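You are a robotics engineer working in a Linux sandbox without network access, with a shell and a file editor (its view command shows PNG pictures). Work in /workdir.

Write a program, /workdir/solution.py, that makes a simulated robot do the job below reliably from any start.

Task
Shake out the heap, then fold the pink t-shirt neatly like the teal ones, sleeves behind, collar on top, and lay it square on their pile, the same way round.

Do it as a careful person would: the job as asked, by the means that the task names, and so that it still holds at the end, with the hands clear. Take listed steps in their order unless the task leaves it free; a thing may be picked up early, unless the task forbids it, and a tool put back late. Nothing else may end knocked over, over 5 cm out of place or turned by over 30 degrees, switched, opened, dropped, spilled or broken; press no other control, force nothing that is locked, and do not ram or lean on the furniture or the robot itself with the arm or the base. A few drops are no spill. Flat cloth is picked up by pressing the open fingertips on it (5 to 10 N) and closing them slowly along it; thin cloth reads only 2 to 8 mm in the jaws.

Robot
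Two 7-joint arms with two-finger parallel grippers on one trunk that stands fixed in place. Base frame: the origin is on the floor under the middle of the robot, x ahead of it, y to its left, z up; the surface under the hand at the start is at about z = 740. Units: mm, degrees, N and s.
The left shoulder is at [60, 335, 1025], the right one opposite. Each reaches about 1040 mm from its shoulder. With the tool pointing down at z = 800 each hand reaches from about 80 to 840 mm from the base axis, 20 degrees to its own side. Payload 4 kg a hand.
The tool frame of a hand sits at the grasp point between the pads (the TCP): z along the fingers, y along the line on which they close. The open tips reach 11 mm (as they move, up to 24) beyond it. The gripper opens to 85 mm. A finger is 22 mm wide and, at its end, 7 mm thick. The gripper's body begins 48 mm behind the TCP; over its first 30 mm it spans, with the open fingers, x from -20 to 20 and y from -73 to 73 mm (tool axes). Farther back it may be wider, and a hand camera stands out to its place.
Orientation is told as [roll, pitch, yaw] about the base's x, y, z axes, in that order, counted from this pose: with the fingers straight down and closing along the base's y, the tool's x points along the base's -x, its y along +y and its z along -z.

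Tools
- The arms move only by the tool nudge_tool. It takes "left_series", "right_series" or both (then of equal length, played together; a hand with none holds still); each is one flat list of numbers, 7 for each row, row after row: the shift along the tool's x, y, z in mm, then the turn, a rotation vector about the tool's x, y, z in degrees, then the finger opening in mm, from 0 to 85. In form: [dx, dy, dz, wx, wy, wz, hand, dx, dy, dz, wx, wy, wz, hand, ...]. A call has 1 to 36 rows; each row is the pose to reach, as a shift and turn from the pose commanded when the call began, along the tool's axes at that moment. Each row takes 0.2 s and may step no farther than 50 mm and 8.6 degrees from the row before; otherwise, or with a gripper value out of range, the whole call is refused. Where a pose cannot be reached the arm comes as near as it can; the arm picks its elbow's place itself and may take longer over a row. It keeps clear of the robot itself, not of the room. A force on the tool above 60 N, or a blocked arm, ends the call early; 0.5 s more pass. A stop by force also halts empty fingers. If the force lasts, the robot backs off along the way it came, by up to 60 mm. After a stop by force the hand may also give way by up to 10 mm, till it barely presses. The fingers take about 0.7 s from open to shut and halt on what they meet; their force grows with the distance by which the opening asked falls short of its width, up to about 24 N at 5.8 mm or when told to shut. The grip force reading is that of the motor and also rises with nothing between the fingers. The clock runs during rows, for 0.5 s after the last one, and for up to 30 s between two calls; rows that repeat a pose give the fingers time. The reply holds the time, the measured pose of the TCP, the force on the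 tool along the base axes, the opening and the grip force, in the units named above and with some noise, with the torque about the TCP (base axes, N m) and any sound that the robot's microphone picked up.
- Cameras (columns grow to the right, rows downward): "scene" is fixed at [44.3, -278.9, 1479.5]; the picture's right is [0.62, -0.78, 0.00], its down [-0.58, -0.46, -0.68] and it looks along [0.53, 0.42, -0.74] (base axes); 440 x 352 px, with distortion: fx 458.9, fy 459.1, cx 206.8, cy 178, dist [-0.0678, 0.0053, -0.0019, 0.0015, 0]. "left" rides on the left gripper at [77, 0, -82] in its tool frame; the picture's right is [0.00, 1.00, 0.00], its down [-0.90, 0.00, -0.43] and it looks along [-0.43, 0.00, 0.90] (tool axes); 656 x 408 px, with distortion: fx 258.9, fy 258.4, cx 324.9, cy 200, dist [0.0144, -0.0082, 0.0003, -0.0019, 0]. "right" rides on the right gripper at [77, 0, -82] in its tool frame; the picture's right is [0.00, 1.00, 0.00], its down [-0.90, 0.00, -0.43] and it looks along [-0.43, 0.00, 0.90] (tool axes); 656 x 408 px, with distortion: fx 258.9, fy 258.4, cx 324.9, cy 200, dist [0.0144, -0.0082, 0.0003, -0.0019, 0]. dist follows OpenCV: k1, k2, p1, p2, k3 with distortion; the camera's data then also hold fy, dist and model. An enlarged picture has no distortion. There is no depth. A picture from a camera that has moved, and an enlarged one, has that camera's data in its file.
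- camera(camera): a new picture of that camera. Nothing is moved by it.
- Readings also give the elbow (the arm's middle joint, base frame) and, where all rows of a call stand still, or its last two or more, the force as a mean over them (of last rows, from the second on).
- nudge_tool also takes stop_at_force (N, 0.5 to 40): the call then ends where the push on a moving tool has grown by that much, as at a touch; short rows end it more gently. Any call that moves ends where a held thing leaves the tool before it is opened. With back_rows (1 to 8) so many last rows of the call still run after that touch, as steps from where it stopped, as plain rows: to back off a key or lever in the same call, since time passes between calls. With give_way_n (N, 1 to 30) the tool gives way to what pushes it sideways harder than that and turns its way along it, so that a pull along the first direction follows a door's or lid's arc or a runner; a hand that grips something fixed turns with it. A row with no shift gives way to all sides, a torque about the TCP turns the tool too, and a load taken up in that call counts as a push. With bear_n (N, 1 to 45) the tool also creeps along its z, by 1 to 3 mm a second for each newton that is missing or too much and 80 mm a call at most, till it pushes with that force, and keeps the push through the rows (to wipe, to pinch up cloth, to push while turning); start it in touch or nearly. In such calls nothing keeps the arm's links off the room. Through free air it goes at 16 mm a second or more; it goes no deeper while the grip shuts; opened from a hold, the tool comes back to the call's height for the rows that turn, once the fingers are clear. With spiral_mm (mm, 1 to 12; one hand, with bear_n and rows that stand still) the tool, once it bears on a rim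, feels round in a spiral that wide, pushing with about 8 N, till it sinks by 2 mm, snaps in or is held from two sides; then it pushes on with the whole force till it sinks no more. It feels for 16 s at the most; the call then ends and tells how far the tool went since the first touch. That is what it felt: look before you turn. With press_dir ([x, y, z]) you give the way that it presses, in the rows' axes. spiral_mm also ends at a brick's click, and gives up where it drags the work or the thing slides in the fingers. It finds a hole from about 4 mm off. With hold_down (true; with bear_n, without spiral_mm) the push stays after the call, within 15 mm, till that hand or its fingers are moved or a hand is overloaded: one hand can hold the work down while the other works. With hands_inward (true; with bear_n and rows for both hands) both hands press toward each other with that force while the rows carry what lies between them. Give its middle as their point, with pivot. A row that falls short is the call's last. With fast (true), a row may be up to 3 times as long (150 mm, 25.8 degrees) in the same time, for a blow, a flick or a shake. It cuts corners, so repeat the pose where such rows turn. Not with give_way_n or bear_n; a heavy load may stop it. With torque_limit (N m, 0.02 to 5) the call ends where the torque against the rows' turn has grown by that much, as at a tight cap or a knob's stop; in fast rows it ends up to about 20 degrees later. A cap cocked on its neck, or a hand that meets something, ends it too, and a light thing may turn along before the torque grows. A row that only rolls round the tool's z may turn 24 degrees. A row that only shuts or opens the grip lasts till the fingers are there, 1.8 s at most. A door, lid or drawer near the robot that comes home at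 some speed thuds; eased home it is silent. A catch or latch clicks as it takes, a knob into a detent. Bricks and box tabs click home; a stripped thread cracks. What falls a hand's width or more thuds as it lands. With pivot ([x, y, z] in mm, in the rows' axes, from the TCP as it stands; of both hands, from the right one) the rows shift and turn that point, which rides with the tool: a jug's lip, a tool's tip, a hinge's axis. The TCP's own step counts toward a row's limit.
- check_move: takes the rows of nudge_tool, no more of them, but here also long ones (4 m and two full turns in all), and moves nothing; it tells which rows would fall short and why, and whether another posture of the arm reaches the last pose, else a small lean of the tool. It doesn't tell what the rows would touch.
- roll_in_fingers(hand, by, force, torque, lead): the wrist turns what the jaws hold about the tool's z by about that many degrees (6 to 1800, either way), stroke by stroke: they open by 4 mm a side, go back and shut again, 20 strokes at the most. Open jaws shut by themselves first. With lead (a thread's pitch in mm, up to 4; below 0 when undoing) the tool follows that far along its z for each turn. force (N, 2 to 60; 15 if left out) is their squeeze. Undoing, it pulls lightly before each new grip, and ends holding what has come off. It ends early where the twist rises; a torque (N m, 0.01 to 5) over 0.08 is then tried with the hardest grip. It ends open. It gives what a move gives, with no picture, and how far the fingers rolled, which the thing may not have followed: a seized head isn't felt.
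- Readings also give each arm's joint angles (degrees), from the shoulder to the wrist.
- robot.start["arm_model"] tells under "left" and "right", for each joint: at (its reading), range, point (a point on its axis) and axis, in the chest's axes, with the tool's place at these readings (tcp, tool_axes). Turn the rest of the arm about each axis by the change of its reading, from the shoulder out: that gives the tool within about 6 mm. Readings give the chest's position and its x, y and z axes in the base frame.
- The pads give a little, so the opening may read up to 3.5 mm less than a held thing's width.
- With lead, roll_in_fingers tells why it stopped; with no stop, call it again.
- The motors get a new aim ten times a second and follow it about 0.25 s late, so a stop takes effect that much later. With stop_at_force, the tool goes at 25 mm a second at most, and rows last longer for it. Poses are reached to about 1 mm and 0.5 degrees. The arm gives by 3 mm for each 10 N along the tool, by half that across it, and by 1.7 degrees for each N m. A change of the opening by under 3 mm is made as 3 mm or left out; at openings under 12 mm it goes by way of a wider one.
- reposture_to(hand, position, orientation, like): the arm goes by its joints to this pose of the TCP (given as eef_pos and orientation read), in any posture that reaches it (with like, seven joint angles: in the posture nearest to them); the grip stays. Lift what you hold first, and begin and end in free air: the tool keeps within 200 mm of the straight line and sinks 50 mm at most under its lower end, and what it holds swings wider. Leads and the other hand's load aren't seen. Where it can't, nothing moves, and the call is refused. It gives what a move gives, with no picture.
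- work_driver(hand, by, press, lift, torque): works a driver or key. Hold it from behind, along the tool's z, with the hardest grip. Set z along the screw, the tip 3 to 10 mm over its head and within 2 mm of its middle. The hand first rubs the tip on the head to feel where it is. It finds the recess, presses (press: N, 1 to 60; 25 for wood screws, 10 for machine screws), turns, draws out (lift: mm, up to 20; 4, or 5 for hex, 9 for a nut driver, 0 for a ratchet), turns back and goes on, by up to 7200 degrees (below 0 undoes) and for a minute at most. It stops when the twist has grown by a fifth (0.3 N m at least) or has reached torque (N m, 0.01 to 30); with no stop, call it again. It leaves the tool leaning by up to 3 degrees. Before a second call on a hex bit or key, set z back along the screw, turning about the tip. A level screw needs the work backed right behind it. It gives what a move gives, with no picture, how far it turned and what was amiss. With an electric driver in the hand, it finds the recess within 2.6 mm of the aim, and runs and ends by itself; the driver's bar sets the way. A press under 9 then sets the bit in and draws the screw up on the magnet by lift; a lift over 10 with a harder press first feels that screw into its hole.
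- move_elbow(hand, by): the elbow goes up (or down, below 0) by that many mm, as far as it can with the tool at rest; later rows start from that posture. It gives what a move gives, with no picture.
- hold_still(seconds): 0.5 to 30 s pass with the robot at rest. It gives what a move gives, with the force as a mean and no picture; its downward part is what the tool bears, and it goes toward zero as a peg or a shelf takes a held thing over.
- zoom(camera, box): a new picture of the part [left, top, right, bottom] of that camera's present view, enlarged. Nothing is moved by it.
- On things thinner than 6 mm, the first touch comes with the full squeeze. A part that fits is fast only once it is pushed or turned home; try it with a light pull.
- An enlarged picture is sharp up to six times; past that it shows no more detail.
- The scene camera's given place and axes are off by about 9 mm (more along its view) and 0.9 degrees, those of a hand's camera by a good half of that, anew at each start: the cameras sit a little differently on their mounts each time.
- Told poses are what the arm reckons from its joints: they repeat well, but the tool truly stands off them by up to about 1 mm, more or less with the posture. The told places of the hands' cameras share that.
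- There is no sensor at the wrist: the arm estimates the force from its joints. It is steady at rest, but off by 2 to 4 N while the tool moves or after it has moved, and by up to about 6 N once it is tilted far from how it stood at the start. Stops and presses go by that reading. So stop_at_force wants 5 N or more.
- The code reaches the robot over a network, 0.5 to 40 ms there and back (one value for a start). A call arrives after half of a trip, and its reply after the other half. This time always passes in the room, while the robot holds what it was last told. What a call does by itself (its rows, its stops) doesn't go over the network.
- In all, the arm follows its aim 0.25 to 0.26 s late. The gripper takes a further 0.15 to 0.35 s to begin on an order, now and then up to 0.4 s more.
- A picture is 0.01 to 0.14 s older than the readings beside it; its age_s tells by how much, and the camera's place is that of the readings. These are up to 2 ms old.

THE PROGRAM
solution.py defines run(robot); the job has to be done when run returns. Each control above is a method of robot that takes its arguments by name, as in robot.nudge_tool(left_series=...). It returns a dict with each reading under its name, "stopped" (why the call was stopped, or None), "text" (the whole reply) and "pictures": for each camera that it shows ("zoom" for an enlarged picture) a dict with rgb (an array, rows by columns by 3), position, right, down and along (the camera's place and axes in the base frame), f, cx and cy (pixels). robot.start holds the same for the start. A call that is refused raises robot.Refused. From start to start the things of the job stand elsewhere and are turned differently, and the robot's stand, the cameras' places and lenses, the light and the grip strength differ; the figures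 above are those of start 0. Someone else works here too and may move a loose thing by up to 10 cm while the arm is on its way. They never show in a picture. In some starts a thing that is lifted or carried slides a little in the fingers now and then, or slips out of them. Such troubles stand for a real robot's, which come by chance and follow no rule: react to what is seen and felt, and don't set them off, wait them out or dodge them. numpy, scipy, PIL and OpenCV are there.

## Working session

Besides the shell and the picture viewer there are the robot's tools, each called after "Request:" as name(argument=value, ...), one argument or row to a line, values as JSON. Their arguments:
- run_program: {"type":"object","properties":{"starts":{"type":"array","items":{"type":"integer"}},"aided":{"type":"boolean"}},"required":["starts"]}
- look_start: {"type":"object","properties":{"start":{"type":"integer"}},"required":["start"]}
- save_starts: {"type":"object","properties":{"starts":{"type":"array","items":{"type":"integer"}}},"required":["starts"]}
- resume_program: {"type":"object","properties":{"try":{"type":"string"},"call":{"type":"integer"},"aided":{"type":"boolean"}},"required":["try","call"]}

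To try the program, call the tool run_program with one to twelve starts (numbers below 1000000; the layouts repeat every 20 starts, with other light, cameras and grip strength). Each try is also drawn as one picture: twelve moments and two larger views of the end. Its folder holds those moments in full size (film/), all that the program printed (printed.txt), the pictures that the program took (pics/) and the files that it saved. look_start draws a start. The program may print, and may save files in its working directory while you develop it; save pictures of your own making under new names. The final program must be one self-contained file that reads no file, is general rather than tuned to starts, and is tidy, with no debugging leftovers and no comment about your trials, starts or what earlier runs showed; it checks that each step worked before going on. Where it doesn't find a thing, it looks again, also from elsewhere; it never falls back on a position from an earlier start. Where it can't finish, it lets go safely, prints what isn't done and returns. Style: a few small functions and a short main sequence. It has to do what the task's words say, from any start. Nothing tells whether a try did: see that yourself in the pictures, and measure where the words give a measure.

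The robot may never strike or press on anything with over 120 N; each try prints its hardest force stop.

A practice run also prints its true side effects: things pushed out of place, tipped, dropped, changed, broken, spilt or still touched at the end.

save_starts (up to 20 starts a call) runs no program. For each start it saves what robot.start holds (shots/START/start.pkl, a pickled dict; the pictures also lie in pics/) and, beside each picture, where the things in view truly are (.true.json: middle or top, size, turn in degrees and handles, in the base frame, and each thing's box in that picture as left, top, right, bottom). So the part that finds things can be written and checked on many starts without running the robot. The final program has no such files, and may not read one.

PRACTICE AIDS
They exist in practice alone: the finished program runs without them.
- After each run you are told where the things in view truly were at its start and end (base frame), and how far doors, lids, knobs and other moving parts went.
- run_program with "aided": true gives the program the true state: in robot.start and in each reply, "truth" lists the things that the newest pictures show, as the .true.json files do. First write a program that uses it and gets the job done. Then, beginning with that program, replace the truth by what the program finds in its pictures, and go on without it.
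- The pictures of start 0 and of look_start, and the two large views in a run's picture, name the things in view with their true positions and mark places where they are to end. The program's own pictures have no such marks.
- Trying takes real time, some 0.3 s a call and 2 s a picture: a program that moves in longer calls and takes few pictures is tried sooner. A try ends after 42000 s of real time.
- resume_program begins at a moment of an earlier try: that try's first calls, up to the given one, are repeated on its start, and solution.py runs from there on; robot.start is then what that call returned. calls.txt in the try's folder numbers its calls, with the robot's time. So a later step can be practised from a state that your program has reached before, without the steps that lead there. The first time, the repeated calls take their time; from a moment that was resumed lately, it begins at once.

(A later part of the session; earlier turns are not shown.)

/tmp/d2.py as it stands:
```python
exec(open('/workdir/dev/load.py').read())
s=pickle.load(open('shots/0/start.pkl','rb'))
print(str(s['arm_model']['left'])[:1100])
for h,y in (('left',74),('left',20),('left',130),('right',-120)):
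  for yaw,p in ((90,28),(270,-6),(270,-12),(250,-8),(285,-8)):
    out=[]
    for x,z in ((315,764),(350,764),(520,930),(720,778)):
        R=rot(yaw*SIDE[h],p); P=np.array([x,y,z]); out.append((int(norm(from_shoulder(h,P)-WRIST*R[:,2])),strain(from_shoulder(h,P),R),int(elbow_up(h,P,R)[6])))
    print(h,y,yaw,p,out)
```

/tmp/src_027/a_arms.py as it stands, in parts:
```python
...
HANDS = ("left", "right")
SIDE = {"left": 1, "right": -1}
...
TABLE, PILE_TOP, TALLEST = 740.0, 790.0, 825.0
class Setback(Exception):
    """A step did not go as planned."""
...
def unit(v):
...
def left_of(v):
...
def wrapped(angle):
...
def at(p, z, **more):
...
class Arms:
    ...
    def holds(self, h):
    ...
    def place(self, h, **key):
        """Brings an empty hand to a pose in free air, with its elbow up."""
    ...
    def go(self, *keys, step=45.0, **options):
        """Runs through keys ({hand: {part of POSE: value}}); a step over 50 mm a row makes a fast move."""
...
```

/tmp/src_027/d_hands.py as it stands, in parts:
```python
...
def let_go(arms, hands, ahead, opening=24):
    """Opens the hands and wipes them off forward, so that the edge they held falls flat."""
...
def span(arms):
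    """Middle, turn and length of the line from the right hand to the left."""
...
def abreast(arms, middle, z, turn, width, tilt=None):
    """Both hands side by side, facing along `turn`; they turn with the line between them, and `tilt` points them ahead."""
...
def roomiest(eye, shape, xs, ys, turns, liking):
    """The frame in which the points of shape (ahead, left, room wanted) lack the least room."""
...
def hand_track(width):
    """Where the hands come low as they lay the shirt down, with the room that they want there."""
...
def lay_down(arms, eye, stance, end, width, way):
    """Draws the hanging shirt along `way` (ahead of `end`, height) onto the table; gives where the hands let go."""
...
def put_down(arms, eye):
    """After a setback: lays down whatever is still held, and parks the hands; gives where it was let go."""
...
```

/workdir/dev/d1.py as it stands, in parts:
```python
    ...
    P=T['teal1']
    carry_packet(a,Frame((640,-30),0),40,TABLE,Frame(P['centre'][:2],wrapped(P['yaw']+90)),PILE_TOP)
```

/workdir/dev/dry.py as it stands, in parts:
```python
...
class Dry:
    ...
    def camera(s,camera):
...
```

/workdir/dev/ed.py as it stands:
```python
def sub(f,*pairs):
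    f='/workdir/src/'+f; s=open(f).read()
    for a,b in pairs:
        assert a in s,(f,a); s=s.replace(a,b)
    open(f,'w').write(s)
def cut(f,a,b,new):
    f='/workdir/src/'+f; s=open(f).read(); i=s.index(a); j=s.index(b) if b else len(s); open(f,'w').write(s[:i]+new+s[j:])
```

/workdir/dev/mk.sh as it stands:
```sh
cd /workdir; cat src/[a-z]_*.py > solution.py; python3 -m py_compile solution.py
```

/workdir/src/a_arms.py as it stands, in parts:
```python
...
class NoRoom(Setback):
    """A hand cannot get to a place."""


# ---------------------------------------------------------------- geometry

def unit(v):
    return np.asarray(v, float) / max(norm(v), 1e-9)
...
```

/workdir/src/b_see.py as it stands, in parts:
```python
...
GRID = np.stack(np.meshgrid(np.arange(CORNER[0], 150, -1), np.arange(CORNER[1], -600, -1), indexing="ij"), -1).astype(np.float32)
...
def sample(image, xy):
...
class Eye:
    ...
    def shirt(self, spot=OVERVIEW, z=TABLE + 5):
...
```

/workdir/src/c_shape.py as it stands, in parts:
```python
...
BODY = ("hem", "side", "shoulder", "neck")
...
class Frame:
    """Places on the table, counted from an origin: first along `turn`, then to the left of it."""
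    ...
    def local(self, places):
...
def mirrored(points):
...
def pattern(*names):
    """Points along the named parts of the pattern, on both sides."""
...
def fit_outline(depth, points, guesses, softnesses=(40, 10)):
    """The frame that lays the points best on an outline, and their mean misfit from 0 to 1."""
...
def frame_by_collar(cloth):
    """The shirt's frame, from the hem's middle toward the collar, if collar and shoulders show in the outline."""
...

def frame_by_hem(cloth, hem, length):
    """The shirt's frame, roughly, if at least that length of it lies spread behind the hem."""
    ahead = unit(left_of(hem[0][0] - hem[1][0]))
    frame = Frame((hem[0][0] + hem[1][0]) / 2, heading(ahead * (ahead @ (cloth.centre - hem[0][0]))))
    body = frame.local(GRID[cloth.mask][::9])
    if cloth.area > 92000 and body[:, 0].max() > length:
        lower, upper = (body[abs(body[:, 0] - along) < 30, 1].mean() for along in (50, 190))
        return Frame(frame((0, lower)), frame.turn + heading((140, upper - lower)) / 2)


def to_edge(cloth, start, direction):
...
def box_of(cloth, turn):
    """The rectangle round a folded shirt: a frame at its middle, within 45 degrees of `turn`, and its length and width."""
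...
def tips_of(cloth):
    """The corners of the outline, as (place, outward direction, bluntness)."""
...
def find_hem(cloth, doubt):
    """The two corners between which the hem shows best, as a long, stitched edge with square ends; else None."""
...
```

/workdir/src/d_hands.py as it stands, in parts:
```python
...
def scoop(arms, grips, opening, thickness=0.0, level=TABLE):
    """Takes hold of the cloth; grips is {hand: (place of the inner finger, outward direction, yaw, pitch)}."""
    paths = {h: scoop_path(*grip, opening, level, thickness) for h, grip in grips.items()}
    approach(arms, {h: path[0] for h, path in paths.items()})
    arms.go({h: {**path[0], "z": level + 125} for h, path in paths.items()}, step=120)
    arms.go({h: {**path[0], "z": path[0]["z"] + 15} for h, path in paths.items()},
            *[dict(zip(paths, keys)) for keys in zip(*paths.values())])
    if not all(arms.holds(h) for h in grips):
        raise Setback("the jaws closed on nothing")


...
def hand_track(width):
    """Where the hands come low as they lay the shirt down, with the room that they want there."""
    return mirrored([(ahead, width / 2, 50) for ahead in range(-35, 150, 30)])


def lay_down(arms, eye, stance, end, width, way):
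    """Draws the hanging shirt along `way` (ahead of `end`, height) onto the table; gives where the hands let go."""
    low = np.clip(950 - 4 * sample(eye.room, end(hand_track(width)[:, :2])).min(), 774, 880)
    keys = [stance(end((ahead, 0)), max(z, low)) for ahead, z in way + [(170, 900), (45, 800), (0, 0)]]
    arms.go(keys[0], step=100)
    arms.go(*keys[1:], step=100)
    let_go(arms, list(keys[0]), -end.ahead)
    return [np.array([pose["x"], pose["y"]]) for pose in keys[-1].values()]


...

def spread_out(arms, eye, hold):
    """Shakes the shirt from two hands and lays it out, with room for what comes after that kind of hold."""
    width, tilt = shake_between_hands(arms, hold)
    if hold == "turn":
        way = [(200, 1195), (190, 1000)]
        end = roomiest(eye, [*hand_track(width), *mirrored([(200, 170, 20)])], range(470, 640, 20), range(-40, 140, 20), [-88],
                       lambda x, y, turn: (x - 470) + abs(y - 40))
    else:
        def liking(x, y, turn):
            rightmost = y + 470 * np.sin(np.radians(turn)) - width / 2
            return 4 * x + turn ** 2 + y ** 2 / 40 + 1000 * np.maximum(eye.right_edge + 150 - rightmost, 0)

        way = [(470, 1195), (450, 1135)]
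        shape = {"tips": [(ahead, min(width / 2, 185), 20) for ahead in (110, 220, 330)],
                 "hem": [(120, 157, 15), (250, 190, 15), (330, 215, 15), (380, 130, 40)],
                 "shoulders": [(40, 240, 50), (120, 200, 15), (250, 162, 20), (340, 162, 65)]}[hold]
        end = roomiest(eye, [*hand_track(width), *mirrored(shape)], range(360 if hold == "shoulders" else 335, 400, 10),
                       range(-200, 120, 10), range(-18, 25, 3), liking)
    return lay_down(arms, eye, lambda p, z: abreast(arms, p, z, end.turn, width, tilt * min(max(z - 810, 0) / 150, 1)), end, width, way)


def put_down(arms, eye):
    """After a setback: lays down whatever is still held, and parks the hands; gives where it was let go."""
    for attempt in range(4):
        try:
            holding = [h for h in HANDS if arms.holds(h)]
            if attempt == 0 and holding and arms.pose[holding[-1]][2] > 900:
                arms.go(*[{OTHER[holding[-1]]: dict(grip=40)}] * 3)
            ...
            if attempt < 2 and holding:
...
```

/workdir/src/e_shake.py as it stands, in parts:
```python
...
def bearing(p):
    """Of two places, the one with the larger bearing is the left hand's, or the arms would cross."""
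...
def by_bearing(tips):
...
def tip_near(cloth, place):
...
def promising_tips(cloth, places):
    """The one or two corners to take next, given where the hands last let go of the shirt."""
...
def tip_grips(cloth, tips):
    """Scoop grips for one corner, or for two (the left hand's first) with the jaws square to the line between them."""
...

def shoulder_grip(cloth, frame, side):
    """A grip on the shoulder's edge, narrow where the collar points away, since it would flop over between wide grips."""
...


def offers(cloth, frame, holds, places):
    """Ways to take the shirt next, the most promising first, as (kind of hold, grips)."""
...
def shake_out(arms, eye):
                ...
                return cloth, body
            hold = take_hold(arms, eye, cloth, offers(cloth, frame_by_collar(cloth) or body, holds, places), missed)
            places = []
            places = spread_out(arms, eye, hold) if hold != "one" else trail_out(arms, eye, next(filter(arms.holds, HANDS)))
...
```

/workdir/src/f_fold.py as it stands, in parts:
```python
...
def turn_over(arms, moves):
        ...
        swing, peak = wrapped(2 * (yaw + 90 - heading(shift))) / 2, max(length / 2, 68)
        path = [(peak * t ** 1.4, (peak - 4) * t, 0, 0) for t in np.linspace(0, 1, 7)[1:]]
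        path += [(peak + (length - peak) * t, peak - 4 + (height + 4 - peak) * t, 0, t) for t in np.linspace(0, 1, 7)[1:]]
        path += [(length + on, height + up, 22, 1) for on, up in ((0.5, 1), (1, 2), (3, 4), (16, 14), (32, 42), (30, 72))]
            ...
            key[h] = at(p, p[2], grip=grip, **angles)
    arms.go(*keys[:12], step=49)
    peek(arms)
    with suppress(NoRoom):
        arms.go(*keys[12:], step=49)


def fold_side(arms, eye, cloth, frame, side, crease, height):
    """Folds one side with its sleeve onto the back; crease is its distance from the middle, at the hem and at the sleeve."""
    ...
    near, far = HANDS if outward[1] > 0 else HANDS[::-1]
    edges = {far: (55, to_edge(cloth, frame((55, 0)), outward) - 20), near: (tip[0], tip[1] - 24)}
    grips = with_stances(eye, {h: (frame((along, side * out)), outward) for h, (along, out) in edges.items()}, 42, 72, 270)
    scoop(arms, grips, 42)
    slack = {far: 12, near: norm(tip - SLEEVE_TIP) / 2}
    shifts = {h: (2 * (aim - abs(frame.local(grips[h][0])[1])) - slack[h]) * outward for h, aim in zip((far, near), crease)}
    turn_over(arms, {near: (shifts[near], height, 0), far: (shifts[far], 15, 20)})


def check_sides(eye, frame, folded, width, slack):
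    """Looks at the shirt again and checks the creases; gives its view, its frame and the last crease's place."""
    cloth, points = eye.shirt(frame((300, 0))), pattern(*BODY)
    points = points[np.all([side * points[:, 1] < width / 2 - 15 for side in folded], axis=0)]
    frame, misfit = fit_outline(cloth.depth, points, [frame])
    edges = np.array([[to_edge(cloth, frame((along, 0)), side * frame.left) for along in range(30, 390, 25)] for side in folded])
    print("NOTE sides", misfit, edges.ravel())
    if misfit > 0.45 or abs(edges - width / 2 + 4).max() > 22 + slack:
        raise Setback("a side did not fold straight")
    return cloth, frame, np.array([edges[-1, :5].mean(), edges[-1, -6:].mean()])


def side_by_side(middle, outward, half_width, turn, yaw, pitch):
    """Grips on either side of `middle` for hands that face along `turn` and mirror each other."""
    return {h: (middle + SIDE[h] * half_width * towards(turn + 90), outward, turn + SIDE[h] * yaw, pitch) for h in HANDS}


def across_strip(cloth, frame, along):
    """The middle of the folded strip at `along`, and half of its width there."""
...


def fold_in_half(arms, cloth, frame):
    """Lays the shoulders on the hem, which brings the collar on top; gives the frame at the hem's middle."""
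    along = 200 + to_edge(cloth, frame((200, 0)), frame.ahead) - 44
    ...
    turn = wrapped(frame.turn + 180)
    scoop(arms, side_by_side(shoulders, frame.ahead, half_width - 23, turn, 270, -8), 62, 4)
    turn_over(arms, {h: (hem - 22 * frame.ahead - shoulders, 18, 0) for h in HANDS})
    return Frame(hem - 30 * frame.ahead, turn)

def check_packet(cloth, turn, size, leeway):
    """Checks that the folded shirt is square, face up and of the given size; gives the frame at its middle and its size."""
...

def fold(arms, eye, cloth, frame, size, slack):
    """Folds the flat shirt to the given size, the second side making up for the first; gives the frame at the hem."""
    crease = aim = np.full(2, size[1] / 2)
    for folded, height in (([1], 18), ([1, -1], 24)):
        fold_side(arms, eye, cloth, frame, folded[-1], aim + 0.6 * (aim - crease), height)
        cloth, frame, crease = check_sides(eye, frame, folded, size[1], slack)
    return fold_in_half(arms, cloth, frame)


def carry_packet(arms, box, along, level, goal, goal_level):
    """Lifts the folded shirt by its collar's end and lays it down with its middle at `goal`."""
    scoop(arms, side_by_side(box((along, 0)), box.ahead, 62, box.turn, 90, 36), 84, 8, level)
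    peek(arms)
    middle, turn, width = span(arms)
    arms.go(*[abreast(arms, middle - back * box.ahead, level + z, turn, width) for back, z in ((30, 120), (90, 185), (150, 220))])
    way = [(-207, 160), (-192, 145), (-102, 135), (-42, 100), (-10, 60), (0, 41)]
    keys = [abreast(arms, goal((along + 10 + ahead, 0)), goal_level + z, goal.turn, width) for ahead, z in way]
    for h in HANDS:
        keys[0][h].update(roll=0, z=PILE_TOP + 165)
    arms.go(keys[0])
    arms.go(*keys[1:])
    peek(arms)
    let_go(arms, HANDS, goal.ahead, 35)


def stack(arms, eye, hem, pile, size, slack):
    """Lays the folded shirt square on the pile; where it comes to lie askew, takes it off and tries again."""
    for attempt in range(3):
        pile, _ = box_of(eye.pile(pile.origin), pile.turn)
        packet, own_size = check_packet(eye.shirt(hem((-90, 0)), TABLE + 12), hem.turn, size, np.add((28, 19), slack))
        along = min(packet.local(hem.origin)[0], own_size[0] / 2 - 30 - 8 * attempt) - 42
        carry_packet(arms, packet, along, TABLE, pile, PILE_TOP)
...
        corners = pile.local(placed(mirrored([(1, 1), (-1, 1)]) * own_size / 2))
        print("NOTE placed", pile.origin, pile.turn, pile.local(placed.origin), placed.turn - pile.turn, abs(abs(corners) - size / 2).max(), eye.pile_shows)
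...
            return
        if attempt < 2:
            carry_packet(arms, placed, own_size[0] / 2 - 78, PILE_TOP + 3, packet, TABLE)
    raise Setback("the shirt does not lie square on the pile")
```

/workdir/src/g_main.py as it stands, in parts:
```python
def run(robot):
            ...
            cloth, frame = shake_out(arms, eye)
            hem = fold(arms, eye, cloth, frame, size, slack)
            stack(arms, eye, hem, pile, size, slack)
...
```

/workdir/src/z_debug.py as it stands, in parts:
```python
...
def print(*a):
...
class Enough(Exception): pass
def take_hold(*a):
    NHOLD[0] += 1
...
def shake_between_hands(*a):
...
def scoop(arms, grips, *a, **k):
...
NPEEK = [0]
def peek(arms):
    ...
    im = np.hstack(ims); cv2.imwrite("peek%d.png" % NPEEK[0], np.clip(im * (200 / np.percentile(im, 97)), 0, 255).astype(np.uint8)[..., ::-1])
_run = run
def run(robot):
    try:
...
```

View /workdir/view/a.png

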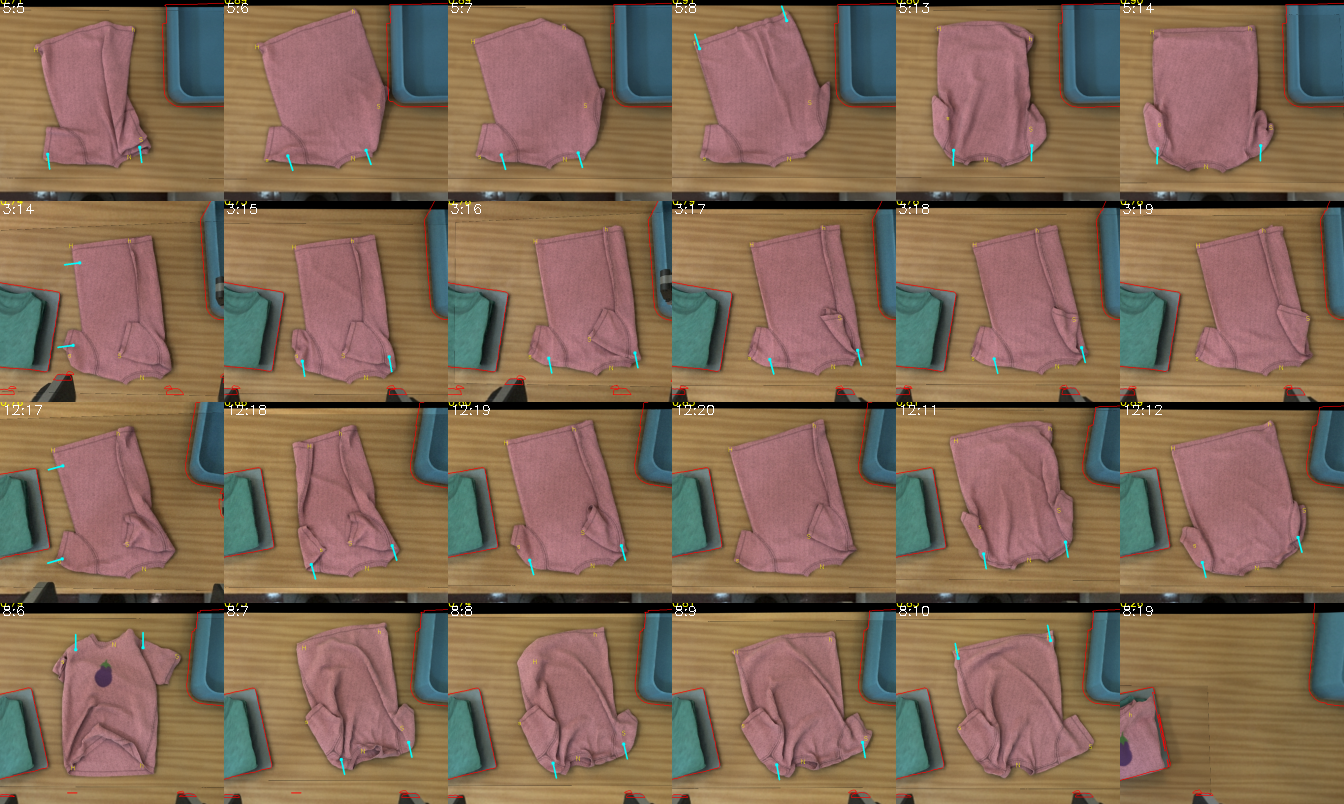

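```bash
cd /workdir; cp -r src /tmp/src_028; python3 - <<'E'
exec(open('/workdir/dev/ed.py').read())
sub('a_arms.py',('''    """A hand cannot get to a place."""
''','''    """A hand cannot get to a place."""


class Missed(Setback):
    """A hand did not get hold of the cloth."""
'''))
sub('c_shape.py',
('''def frame_by_hem(cloth, hem, length):
    """The shirt's frame, roughly, if at least that length of it lies spread behind the hem."""''','''def frame_by_hem(cloth, hem):
    """The shirt's frame, roughly, if its whole length lies spread behind the hem."""'''),
("body[:, 0].max() > length","body[:, 0].max() > 385"))
sub('d_hands.py',('raise Setback("the jaws closed on nothing")','raise Missed("the jaws closed on nothing")'),
("for ahead in range(-35, 150, 30)])\n",'''for ahead in range(-35, 120, 30)])


def track_room(eye, end, width):
    return sample(eye.room, end(hand_track(width)[:, :2])).min()
'''),
("np.clip(950 - 4 * sample(eye.room, end(hand_track(width)[:, :2])).min(), 774, 880)","np.clip(934 - 5 * track_room(eye, end, width), 774, 880)"))
cut('d_hands.py','def spread_out(','def put_down(','''def resting_place(eye, hold, width):
    """Where two hands should let go of the shirt, so that there is room for what comes after that kind of hold."""
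    def liking(x, y, turn):
        rightmost = y + 470 * np.sin(np.radians(turn)) - width / 2
        return 4 * x + turn ** 2 + y ** 2 / 40 + 1000 * np.maximum(eye.right_edge + 150 - rightmost, 0)

    if hold == "turn":
        return roomiest(eye, [*hand_track(width), *mirrored([(200, 170, 20)])], range(470, 640, 20), range(-40, 140, 20), [-88],
                        lambda x, y, turn: (x - 470) + abs(y - 40))
    shape = {"tips": [(ahead, min(width / 2, 185), 20) for ahead in (110, 220, 330)],
             "hem": [(120, 157, 15), (250, 190, 15), (330, 215, 15), (380, 130, 40)],
             "shoulders": [(40, 240, 50), (120, 200, 20), (190, 190, 20), (250, 162, 20), (340, 162, 65)]}[hold]
    return roomiest(eye, [*hand_track(width), *mirrored(shape)], range(360 if hold == "shoulders" else 335, 400, 10),
                    range(-200, 120, 10), range(-18, 25, 3), liking)


def spread_out(arms, eye, hold):
    """Shakes the shirt from two hands and lays it out."""
    width, tilt = shake_between_hands(arms, hold)
    end = resting_place(eye, hold, width)
    way = [(200, 1195), (190, 1000)] if hold == "turn" else [(470, 1195), (450, 1135)]
    return lay_down(arms, eye, lambda p, z: abreast(arms, p, z, end.turn, width, tilt * min(max(z - 810, 0) / 150, 1)), end, width, way)


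''')
cut('e_shake.py','def shoulder_grip(','def take_hold(','''def shoulder_grip(cloth, frame, side, widest):
    """A grip on the shoulder's edge, narrow where the collar points away, since it would flop over between wide grips."""
    away = abs(frame.turn) < 110
    middle = 0.65 * frame.local(GRID[cloth.motif].mean(0))[1] if cloth.face_up else 0
    for out in (102, 112, 122, 95) if away else range(widest, 105, -10):
        start = frame((290, middle + side * out))
        top = to_edge(cloth, start, frame.ahead)
        grip = start + (top - (29 if away else 25)) * frame.ahead
        if -24 < 290 + top - (447 - 0.41 * out) < 32 and sample(cloth.depth, grip) > 14:
            return grip, frame.ahead
    outline = frame.local(cloth.outline) * [1, side]
    corner = cloth.outline[np.argmax(outline[:, 0] - 0.8 * abs(outline[:, 1] - side * middle - (115 if away else 140)))]
    return corner - 26 * frame.ahead - 12 * side * frame.left, frame.ahead


def widest_grip(eye):
    """How far from the shirt's middle the hands may hold it and still have room to lay it down."""
    return next((out for out in (175, 165) if track_room(eye, resting_place(eye, "shoulders", 2 * out), 2 * out) > 34), 155)


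def two_handed(cloth, frame, holds, places, widest):
    """Ways to take the shirt with both hands, the most promising first, as (kind of hold, grips)."""
    def in_a_row(hold):
        return len(list(itertools.takewhile(hold.__eq__, reversed(holds))))

    face, last, held = 1 if cloth.face_up else -1, holds[-1] if len(places) == 2 else None, [tip_near(cloth, p) for p in places]
    if last == "turn":
        yield "hem", tip_grips(cloth, held[::-1])
    promising, hem = promising_tips(cloth, places), find_hem(cloth, 1 if last == "tips" and cloth.area > 88000 else 0)
    if not hem and last == "hem" and in_a_row("hem") < 2:
        hem = held
    if not hem and last == "shoulders" and cloth.area > 100000 and len(promising) == 2:
        hem = promising
    guess = hem and frame_by_hem(cloth, hem)
    if not frame and guess and (abs(guess.turn) < (110 if cloth.area > 120000 else 50) or last == "shoulders"):
        frame = guess
    if in_a_row("shoulders") >= np.interp(cloth.area, (120000, 130000, 140000, 144000), (2, 3, 4, 6)):
        frame = None
    if frame:
        shoulders = {h: shoulder_grip(cloth, frame, SIDE[h] * face, widest) for h in HANDS}
        if bearing(shoulders["left"][0]) > bearing(shoulders["right"][0]) - 3:
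            yield "shoulders", shoulders
    if hem and in_a_row("hem") < 3:
        grips = tip_grips(cloth, by_bearing(hem))
        wrong_way = guess and face * (grips["left"][0] - grips["right"][0]) @ left_of(grips["left"][1]) > 0
        if wrong_way and abs(bearing(hem[0][0]) - bearing(hem[1][0])) < 6:
            yield "hem", dict(left=grips["right"], right=grips["left"])
        yield "turn" if wrong_way and "turn" not in holds[-2:] else "hem", grips
    if frame and bearing(shoulders["left"][0]) < bearing(shoulders["right"][0]):
        yield "shoulders", dict(left=shoulders["right"], right=shoulders["left"])
    if in_a_row("tips") < 3:
        yield "tips", tip_grips(cloth, by_bearing(promising))


def one_handed(cloth, places):
    """Ways to take the shirt with one hand, the most promising first."""
    edges = [(p, unit(p - cloth.centre), 0) for p in cloth.outline[::60]]
    for tip in promising_tips(cloth, places) + sorted(tips_of(cloth), key=lambda tip: -norm(tip[0] - cloth.centre)) + edges:
        yield "one", tip_grips(cloth, [tip])


''')
sub('e_shake.py',('''            hold = take_hold(arms, eye, cloth, offers(cloth, frame_by_collar(cloth) or body, holds, places), missed)
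''','''            choices = two_handed(cloth, frame_by_collar(cloth) or body, holds, places, widest_grip(eye)) if holds else []
            hold = take_hold(arms, eye, cloth, itertools.chain(choices, one_handed(cloth, places)), missed)
'''))
sub('f_fold.py',("(peak * t ** 1.4, (peak - 4) * t, 0, 0)","(peak * t ** 1.4, (peak - 4) * t, 0, t)"),
("(height + 4 - peak) * t, 0, t)","(height + 4 - peak) * t, 0, 1)"),
('''    arms.go(*keys[:12], step=49)
''','''    try:
        arms.go(*keys[:12], step=49)
    except NoRoom:
        arms.go(*[{h: keys[11][h]} for h in moves])
'''),
("outward) - 20), near","outward) - 22), near"),("slack = {far: 12,","extra = {far: 5,"),("- slack[h])","- extra[h])"),
("{near: (shifts[near], height, 0), far: (shifts[far], 15, 20)}","{far: (shifts[far], 15, 20), near: (shifts[near], height, 0)}"),
('''the shoulders on the hem, which brings the collar on top; gives the frame at the hem's middle."""''','''the shoulders on the hem, which brings the collar on top; gives the frame at the packet's middle."""'''),
("    return Frame(hem - 30 * frame.ahead, turn)","    return Frame(hem + 55 * frame.ahead, turn)"))
cut('f_fold.py','def check_sides(','def side_by_side(','''def check_sides(eye, frame, folded, width, slack):
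    """Looks at the shirt again and checks its creases; gives its view, its frame and how far out each crease strays."""
    cloth = eye.shirt(frame((300, 0)))
    points = np.array([p for p in pattern(*BODY) if all(side * p[1] < width / 2 - 15 for side in folded)])
    frame, misfit = fit_outline(cloth.depth, points, [frame])
    strays = [np.array([to_edge(cloth, frame((along, 0)), side * frame.left) for along in range(30, 390, 25)]) - width / 2
              for side in folded]
    print("NOTE sides", misfit, np.ravel(strays) + width / 2)
    if misfit > 0.45 or any(abs(stray + 4).max() > 22 + slack for stray in strays):
        raise Setback("a side did not fold straight")
    return cloth, frame, [np.array([stray[:5].mean(), stray[-6:].mean()]) for stray in strays]


''')
cut('f_fold.py','def fold(arms',None,'''def fold(arms, eye, cloth, frame, size, slack):
    """Folds the flat shirt to the given size, the second side making up for the first; gives the packet's frame."""
    folded, strays = [], []
    for _ in range(6):
        try:
            if len(folded) == 2:
                return fold_in_half(arms, cloth, frame)
            side, height = (-1, 24) if folded else (1, 18)
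            fold_side(arms, eye, cloth, frame, side, np.full(2, size[1] / 2) - 0.6 * sum(strays), height)
            folded.append(side)
        except Missed as why:
            print("While folding:", why)
            put_down(arms, eye)
        cloth, frame, strays = check_sides(eye, frame, folded, size[1], slack)
    raise Setback("the jaws keep missing the shirt")


def carry_packet(arms, box, length, level, goal, goal_level):
    """Lifts the folded shirt by its fold and draws it down, collar trailing, with its middle at `goal`."""
    along = 42 - length / 2
    scoop(arms, side_by_side(box((along, 0)), -box.ahead, 58, box.turn, 90, 36), 70, 8, level)
    peek(arms)
    middle, turn, width = span(arms)
    arms.go(*[abreast(arms, middle + on * box.ahead, level + z, turn, width) for on, z in ((20, 120), (70, 200), (110, 280))])
    way = [(235, 215), (220, 195), (130, 170), (55, 115), (12, 62), (0, 43)]
    keys = [abreast(arms, goal((along + ahead, 0)), goal_level + z, goal.turn, width) for ahead, z in way]
    for h in HANDS:
        keys[0][h].update(roll=0, z=PILE_TOP + 235)
    arms.go(keys[0])
    glance(arms)
    arms.go(*keys[1:])
    peek(arms)
    let_go(arms, HANDS, -goal.ahead, 35)


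def stack(arms, eye, packet, pile, size, slack):
    """Lays the folded shirt square on the pile; where it comes to lie askew, takes it off and tries again."""
    for tries_left in (2, 1, 0):
        pile, _ = box_of(eye.pile(pile.origin), pile.turn)
        packet, own_size = check_packet(eye.shirt(packet.origin, TABLE + 12), packet.turn, size, np.add((28, 19), slack))
        try:
            carry_packet(arms, packet, own_size[0], TABLE, pile, PILE_TOP)
        except Missed as why:
            print("While stacking:", why)
            put_down(arms, eye)
            continue
        placed, own_size = check_packet(eye.shirt(pile.origin, PILE_TOP + 10), pile.turn, size, 19 + slack)
        corners = pile.local(placed(mirrored([(1, 1), (-1, 1)]) * own_size / 2))
        print("NOTE placed", pile.origin, pile.turn, pile.local(placed.origin), placed.turn - pile.turn, abs(abs(corners) - size / 2).max(), eye.pile_shows)
        if abs(abs(corners) - size / 2).max() < 20 + slack and not eye.pile_shows:
            return
        if tries_left:
            packet = Frame((540, packet.origin[1]), packet.turn)
            carry_packet(arms, placed, own_size[0], PILE_TOP + 3, packet, TABLE)
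    raise Setback("the shirt does not lie square on the pile")
''')
sub('g_main.py',("hem = fold(","packet = fold("),("stack(arms, eye, hem,","stack(arms, eye, packet,"))
sub('z_debug.py',("_run = run\n",'''def glance(arms):
    cv2.imwrite("glance%d.png" % NPEEK[0], arms.robot.camera(camera="scene")["pictures"]["scene"]["rgb"][..., ::-1])
_run = run
'''))
s=open('/workdir/dev/d1.py').read().replace("carry_packet(a,Frame((640,-30),0),40,TABLE,Frame(P['centre'][:2],wrapped(P['yaw']+90)),PILE_TOP)","G=Frame(P['centre'][:2],wrapped(P['yaw']+90)); print(s); carry_packet(a,Frame((640,-30),0),222,TABLE,G,PILE_TOP); carry_packet(a,G,222,PILE_TOP,Frame((540,-100),12),TABLE)")
open('/workdir/dev/d1.py','w').write(s)
E
sh dev/mk.sh; cat dev/dry.py dev/off.py | head -80
```

```text
exec(open('/workdir/dev/load.py').read())
class Dry:
    class Refused(Exception): pass
    def __init__(s,files,verbose=False):
        s.start=pickle.load(open('/workdir/shots/0/start.pkl','rb')); s.r={k:v for k,v in s.start.items() if k!='pictures'}; s.files=list(files); s.L=pickle.load(open(s.files[0],'rb')); s.v=verbose; s.truth=s.L['truth']; s.worst={}
    def reply(s): return {**s.r,'stopped':None,'text':''}
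    def check(s,h,p,R):
        Q=elbow_up(h,p,R); n=norm(from_shoulder(h,p)-WRIST*R[:,2])
        if abs(Q[6])>163 or abs(Q[5])>108 or not 290<n<712: print('   !!',h,p.round(),'n',int(n),np.round(Q).astype(int))
    def set(s,h,p,R):
        s.r[h+'_eef_pos']=list(p); s.r[h+'_orientation']=list(Rot.from_matrix(R@DOWN).as_euler('xyz',degrees=True))
    def reposture_to(s,hand,position,orientation,like):
        R=rot(*orientation[::-1]); s.set(hand,position,R); s.check(hand,np.array(position),R); return s.reply()
    def nudge_tool(s,fast=False,stop_at_force=None,**k):
        for h in HANDS:
            if h+'_series' not in k: continue
            rows=np.array(k[h+'_series']).reshape(-1,7); assert len(rows)<=36
            if stop_at_force: rows=np.array([rows[0]*[.2,.2,.2,0,0,0,1]])
            p0,R0=np.array(s.r[h+'_eef_pos']),rot(*s.r[h+'_orientation'][::-1]); pp,RR=p0,R0
            for r in rows:
                p,R=p0+R0@r[:3],R0@Rot.from_rotvec(r[3:6],degrees=True).as_matrix()
                assert norm(p-pp)<=(150 if fast else 50) and angle_between(R,RR)<=(25.8 if fast else 8.6),(p,pp); pp,RR=p,R; s.check(h,p,R)
            s.set(h,p,R); s.r[h+'_gripper_width']=max(3,rows[-1][6])
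            if s.v: print('  ',h,len(rows),p.round(),np.round(s.r[h+'_orientation']))
        return {**s.reply(),'stopped':'force'} if stop_at_force else s.reply()
    def hold_still(s,**k): return s.reply()
    def camera(s,camera):
        if s.files: s.L=pickle.load(open(s.files.pop(0),'rb'))
        return {'pictures':{'left':s.L['wide']}}
    def zoom(s,camera,box): return {'pictures':{'zoom':s.L['zoom']}}
Eye.calibrate=lambda s:None
def _find(s,pick,spot,z):
    wide,tone=s.survey(spot); rgb=from_above(s.picture([0,0,1,1]),z); masks=colours(rgb,tone)[0]; return Cloth(rgb,pick(masks),masks)
Eye.find=_find
peek=lambda a:None
import sys,os,pickle,glob,re,json,time
for f in sorted(glob.glob('/workdir/src/[a-y]_*.py')): exec(compile(open(f).read(),f,'exec'))
os.chdir('/workdir')
def runs(n): return sorted(glob.glob(f'/workdir/runs/{n}_*'),key=lambda d:int(re.findall(r'start(\d+)',d)[0]))
def num(d): return int(re.findall(r'start(\d+)',d)[0])
def px(p): return (int(round(CORNER[1]-p[1])),int(round(CORNER[0]-p[0])))
def sheet(ims,cols,out='/workdir/view/a.png'):
    H=max(i.shape[0] for i in ims);W=max(i.shape[1] for i in ims)
    ims=[np.pad(i,((0,H-i.shape[0]),(0,W-i.shape[1]),(0,0))) for i in ims]
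    while len(ims)%cols: ims.append(np.zeros_like(ims[0]))
    cv2.imwrite(out,np.vstack([np.hstack(ims[r:r+cols]) for r in range(0,len(ims),cols)])[...,::-1])
class FakeEye(Eye):
    def __init__(s,wide,zoom,error=np.zeros(2)):
        Eye.__init__(s,None); s.w,s.z,s.error=wide,zoom,error
    def hover(s,*a): pass
    def picture(s,box=None):
        p=s.z if box else s.w; return {**p,'position':p['position']+image_plane(p)@s.error}
```

```bash
cd /workdir; echo 'glance=lambda a:None' >> dev/dry.py; (python3 dev/d1.py > /tmp/d1.txt 2>&1 & python3 dev/d2.py 028 > /tmp/d2.txt 2>&1; wait); grep -v "('left\|('right\|  ok\|^018" /tmp/d1.txt | tr '\n' ' ' | cut -c1-2500; echo; cat /tmp/d2.txt | cut -c1-200
```

```text
0    !! left [292. 389. 870.] n 308 [-52  24   0 133 -37  53 166]    !! left [292. 389. 825.] n 297 [-52  32   0 135 -43  45 174]    !! left [292. 389. 810.] n 296 [-52  35   0 135 -45  43 177]    !! left [292. 389. 810.] n 296 [-52  35   0 135 -45  43 176]    !! left [298. 392. 813.] n 301 [-51  35   0 134 -45  44 176]    !! left [305. 394. 815.] n 306 [-51  35   0 134 -45  44 175]    !! left [312. 396. 816.] n 313 [-50  35   0 132 -44  45 173]    !! left [318. 397. 817.] n 317 [-49  35   0 131 -45  45 172]    !! left [325. 398. 818.] n 324 [-48  35   0 130 -44  46 171]    !! left [325. 398. 818.] n 323 [-49  35   0 130 -45  46 171]    !! left [332. 399. 849.] n 333 [-48  30   0 129 -41  51 165] 1    !! left [338. 321. 818.] n 296 [-33  33   0 135 -54  41 165]    !! left [338. 321. 818.] n 296 [-33  33   0 135 -54  41 164] 2    !! left [363. 420. 825.] n 395 [-43  38   0 117 -35  55 165]    !! left [363. 420. 810.] n 394 [-43  40   0 117 -36  53 166]    !! left [363. 420. 810.] n 392 [-43  40   0 117 -36  53 166]    !! left [370. 421. 813.] n 400 [-43  40   0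 116 -36  54 165]    !! left [376. 423. 815.] n 404 [-42  40   0 115 -36  55 164]    !! left [383. 423. 816.] n 412 [-42  40   0 114 -35  56 163] 3    !! left [351. 315. 825.] n 329 [-30  34   0 129 -47  46 168]    !! left [351. 315. 810.] n 327 [-30  36   0 130 -49  45 171]    !! left [351. 315. 810.] n 325 [-30  36   0 130 -50  44 171]    !! left [358. 317. 813.] n 334 [-30  36   0 128 -48  45 169]    !! left [365. 318. 815.] n 339 [-30  36   0 127 -48  46 168]    !! left [372. 318. 816.] n 347 [-29  36   0 126 -47  47 167]    !! left [379. 318. 817.] n 351 [-28  36   0 125 -48  47 166]    !! left [386. 317. 818.] n 359 [-28  37   0 124 -47  48 164]    !! left [386. 317. 818.] n 357 [-28  37   0 124 -48  47 165] 4    !! left [316. 462. 870.] n 401 [-53  32   0 116 -27  64 164]    !! left [316. 462. 825.] n 393 [-53  38   0 117 -29  57 169]    !! left [316. 462. 810.] n 392 [-53  40   0 118 -30  55 170]    !! left [316. 462. 810.] n 390 [-53  40   0 118 -30  55 170]    !! left [323. 464. 813.] n 397 [-52  40   0 116 -30  56 169]    !! left [330. 465. 815.] n 401 [-52  40   0 116 -30  56 168]    !! left [337. 466. 816.] n 408 [-51  40   0 114 -30  57 167]    !! left [344. 466. 817.] n 411 [-50  40   0 114 -31  57 166]    !! left [351. 466. 818.] n 417 [-49  40   0 113 -31  58 166]    !! left [351. 466. 818.] n 415 [-49  40   0 113 -31  58 166] 5    !! left [302. 484. 825.] n 364 [-62  36   0 123 -36  

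0: on ti on ti on sh he sh ti he sh sh ti ti he sh 
1: on ti he sh he he he ti sh sh sh sh sh sh he sh sh 
2: on ti he he sh sh he he he ti sh he he he ti sh 
3: on ti he he he ti he sh sh sh sh FLAT
4: on ti he sh sh sh FLAT
5: on ti sh sh sh sh sh he ti he sh sh sh FLAT
6: on ti he he he ti he he sh sh sh sh sh he sh sh he sh 
8: on ti ti he sh sh he he he sh sh FLAT
9: on ti he sh sh sh sh he sh sh sh sh he sh sh sh 
10: on sh he sh sh sh sh FLAT
11: on ti he he he sh he he ti ti ti on on on on on 
12: on sh he sh he he sh sh sh he sh FLAT
```

```bash
cd /workdir; python3 - <<'E'
exec(open('/workdir/dev/ed.py').read())
cut('f_fold.py','def side_by_side(','def across_strip(','''def side_by_side(frame, along, half_width, stance):
    """Two grips on the near edge of the cloth in a frame; stance is {hand: (yaw in that frame, pitch)}."""
    return {h: (frame((along, SIDE[h] * half_width)), -frame.ahead, frame.turn + yaw, pitch) for h, (yaw, pitch) in stance.items()}


''')
sub('f_fold.py',("side_by_side(shoulders, frame.ahead, half_width - 23, turn, 270, -8)","side_by_side(Frame(shoulders, turn), 0, half_width - 23, dict(left=(270, -8), right=(-270, -8)))"))
cut('f_fold.py','def carry_packet(','def stack(','''def carry_packet(arms, box, length, level, goal, goal_level):
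    """Lifts the folded shirt by its fold and draws it down, collar trailing, with its middle at `goal`."""
    def over(frame, ahead, z):
        return {h: at(frame(held[h] + (ahead, 0)), z, yaw=frame.turn + stance[h][0], roll=0) for h in HANDS}

    stance = dict(left=(270, -8), right=(-90, 36))
    scoop(arms, side_by_side(box, 42 - length / 2, 58, stance), 70, 8, level)
    peek(arms)
    held = {h: box.local(arms.pose[h][:2]) for h in HANDS}
    arms.go(*[over(box, ahead, level + z) for ahead, z in ((20, 120), (70, 200), (110, 280))])
    arms.go(over(goal, 235, PILE_TOP + 235))
    glance(arms)
    arms.go(*[over(goal, ahead, goal_level + z) for ahead, z in ((220, 195), (130, 170), (55, 115), (12, 62), (0, 43))])
    peek(arms)
    let_go(arms, HANDS, -goal.ahead, 35)


''')
E
sh dev/mk.sh; python3 dev/d1.py > /tmp/d1.txt 2>&1;  grep -v "('left\|('right\|  ok\|^018" /tmp/d1.txt | tr '\n' ' ' | cut -c1-1200
```

```text
0 1 2 3 4 5 6 7 8 9 10 11 12 13 14 15 16 17 18 19 
```

Request:
resume_program(
  try="028_start4",
  call=119,
  aided=true,
)

```text
start 4: the program ran to its end; ended at 518 s after 95 calls; force stops 0; side effects: none; picture: runs/029_start4/film.png
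truly, at the start (base frame, mm): pink t-shirt middle [430.0, -37.0, 768.0], its own corners (two of the hem, then the upper outer ends) [[365.0, -27.0, 742.0], [405.0, -110.0, 742.0], [438.0, -133.0, 741.0], [375.0, 39.0, 741.0]], the middle of its top edge [531.0, -45.0, 742.0], 20% lying open; washing tub middle [634.0, -388.0, 780.0], turned -172.0 degrees; folded teal t-shirt middle [416.0, 388.0, 779.0], turned -95.0 degrees; folded teal t-shirt middle [425.0, 386.0, 758.0], turned -98.0 degrees; ironing pad middle [421.0, 392.0, 744.0], turned -96.0 degrees
truly, at the end (base frame, mm): pink t-shirt middle [412.0, 390.0, 802.0], its own corners (two of the hem, then the upper outer ends) [[499.0, 405.0, 803.0], [491.0, 343.0, 798.0], [465.0, 416.0, 806.0], [448.0, 412.0, 802.0]], the middle of its top edge [523.0, 365.0, 791.0], 29% lying open; washing tub middle [634.0, -388.0, 780.0], turned -172.0 degrees
```

```bash
cd /workdir; python3 dev/st.py 029; grep -v " rep " runs/029_start4/log.txt | tail -24 | cut -c1-210; python3 dev/folds.py 029 all 260; python3 - <<'E'
import cv2,numpy as np
a=cv2.imread('/workdir/view/a.png'); d='/workdir/runs/029_start4/'
g=cv2.imread(d+'glance4.png'); p=np.vstack([cv2.resize(cv2.imread(d+f'peek{k}.png'),(470,176)) for k in (4,5)])
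b=np.hstack([g,p]); b=np.pad(b,((0,0),(0,a.shape[1]-b.shape[1]),(0,0))); cv2.imwrite('/workdir/view/a.png',np.vstack([a,b]))
E
```

```text
4: |1:38 |2:149 |3:113 S87-91 |4:80 S83-103 |5:38 |6:40u P226x191,4.87,0.95 |7:41u P223x203,11.40,0.93 @[5,-2] -2.00 12.20 False <Done: shirt lies folded on pile.>
  #56 nud t440+3.8 real32  l[345, 51, 769] w4.4 F[2, -2, 8] e177 q7=-132 r[359, -102, 768] w6.0 F[1, 0, 10] e-220 q7=-104
  #57 nud t443+3.3 real39  l[714, 87, 784] w4.0 F[1, -2, 2] e227 q7=-110 r[728, -67, 786] w4.8 F[1, 0, 4] e-210 q7=-100
  #60 nud t447+4.0 real18  l[466, 63, 885] w22.0 F[2, -3, 1] e240 q7=-124 r[482, -91, 886] w22.0 F[0, -1, 2] e-249 q7=-104
  #61 nud t449+2.0 real1  r[481, -203, 960] w22.0 F[0, 0, 2] e-387 q7=-64
  #62 nud t451+2.1 real1  l[467, 175, 960] w22.0 F[0, -2, 1] e409 q7=-75
  #66 nud t464+1.5 real1  l[375, 391, 1245] w85.2 F[0, -3, 1] e310 q7=16
LOOK 5 area 38 motif 0 open 0.28 [[732, 42, 752], [739, -30, 749], [675, 41, 760], [680, 29, 753], [768, 12, 742]] [[551, 78], [569, -103], [778, -69], [744, 99]] 781.00
  #70 nud t469+0.7 real0  l[604, 3, 1244] w85.2 F[1, -2, 2] e198 q7=-35
LOOK 6 area 40 motif 1932 open 0.28 [[732, 42, 752], [739, -30, 749], [675, 41, 760], [680, 29, 753], [768, 12, 742]] [[551, 78], [569, -103], [778, -69], [744, 99]] 781.00
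NOTE packet [662, 3] 8.24 [226, 191] [230, 190] 4.87 0.95
SCOOP left [584, 50] -171 [278, -8] right [601, -65] -171 [-82, 36]
  #76 nud t489+1.2 real1  l[547, 47, 865] w70.4 F[1, -3, 1] e208 q7=-124 r[565, -77, 865] w70.8 F[-1, -2, 1] e-311 q7=122
  #77 nud t493+3.8 real42  l[582, 51, 771] w8.4 F[-1, -3, 5] e190 q7=-120 r[602, -77, 772] w6.8 F[1, 0, 8] e-311 q7=128
  #80 nud t496+2.9 real36  l[690, 68, 1020] w8.0 F[1, -2, 0] e228 q7=-117 r[709, -64, 1020] w6.8 F[0, -1, 0] e-291 q7=92
  #81 nud t499+3.2 real32  l[582, 437, 1025] w8.0 F[-2, -3, -1] e406 q7=-69 r[571, 304, 1025] w6.8 F[0, -2, 1] e-92 q7=51
  #83 nud t502+3.2 real41  l[348, 458, 833] w8.0 F[1, -3, 1] e431 q7=-48 r[336, 326, 833] w6.8 F[1, -3, 0] e-60 q7=63
  #86 nud t504+1.9 real15  l[313, 462, 923] w34.8 F[0, -2, -1] e378 q7=-46 r[302, 329, 923] w34.8 F[1, 0, 1] e-79 q7=52
  #87 nud t505+1.1 real1  l[314, 462, 960] w34.8 F[1, -1, -2] e404 q7=-18
  #88 nud t506+0.9 real0  r[301, 205, 960] w34.8 F[1, -2, 1] e-183 q7=65
  #92 nud t517+1.7 real1  l[375, 391, 1245] w85.2 F[2, -2, 0] e312 q7=15
LOOK 7 area 41 motif 2154 open 0.29 [[499, 405, 803], [491, 343, 798], [465, 416, 806], [448, 412, 802], [523, 365, 791]] [[305, 308], [505, 273], [518, 480], [325, 485]] 823.00
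NOTE packet [420, 389] -7.00 [223, 203] [230, 190] 11.40 0.93
NOTE placed [415, 391] -5.00 [5, -2] -2.00 12.20 False
Done: the shirt lies folded on the pile.
```

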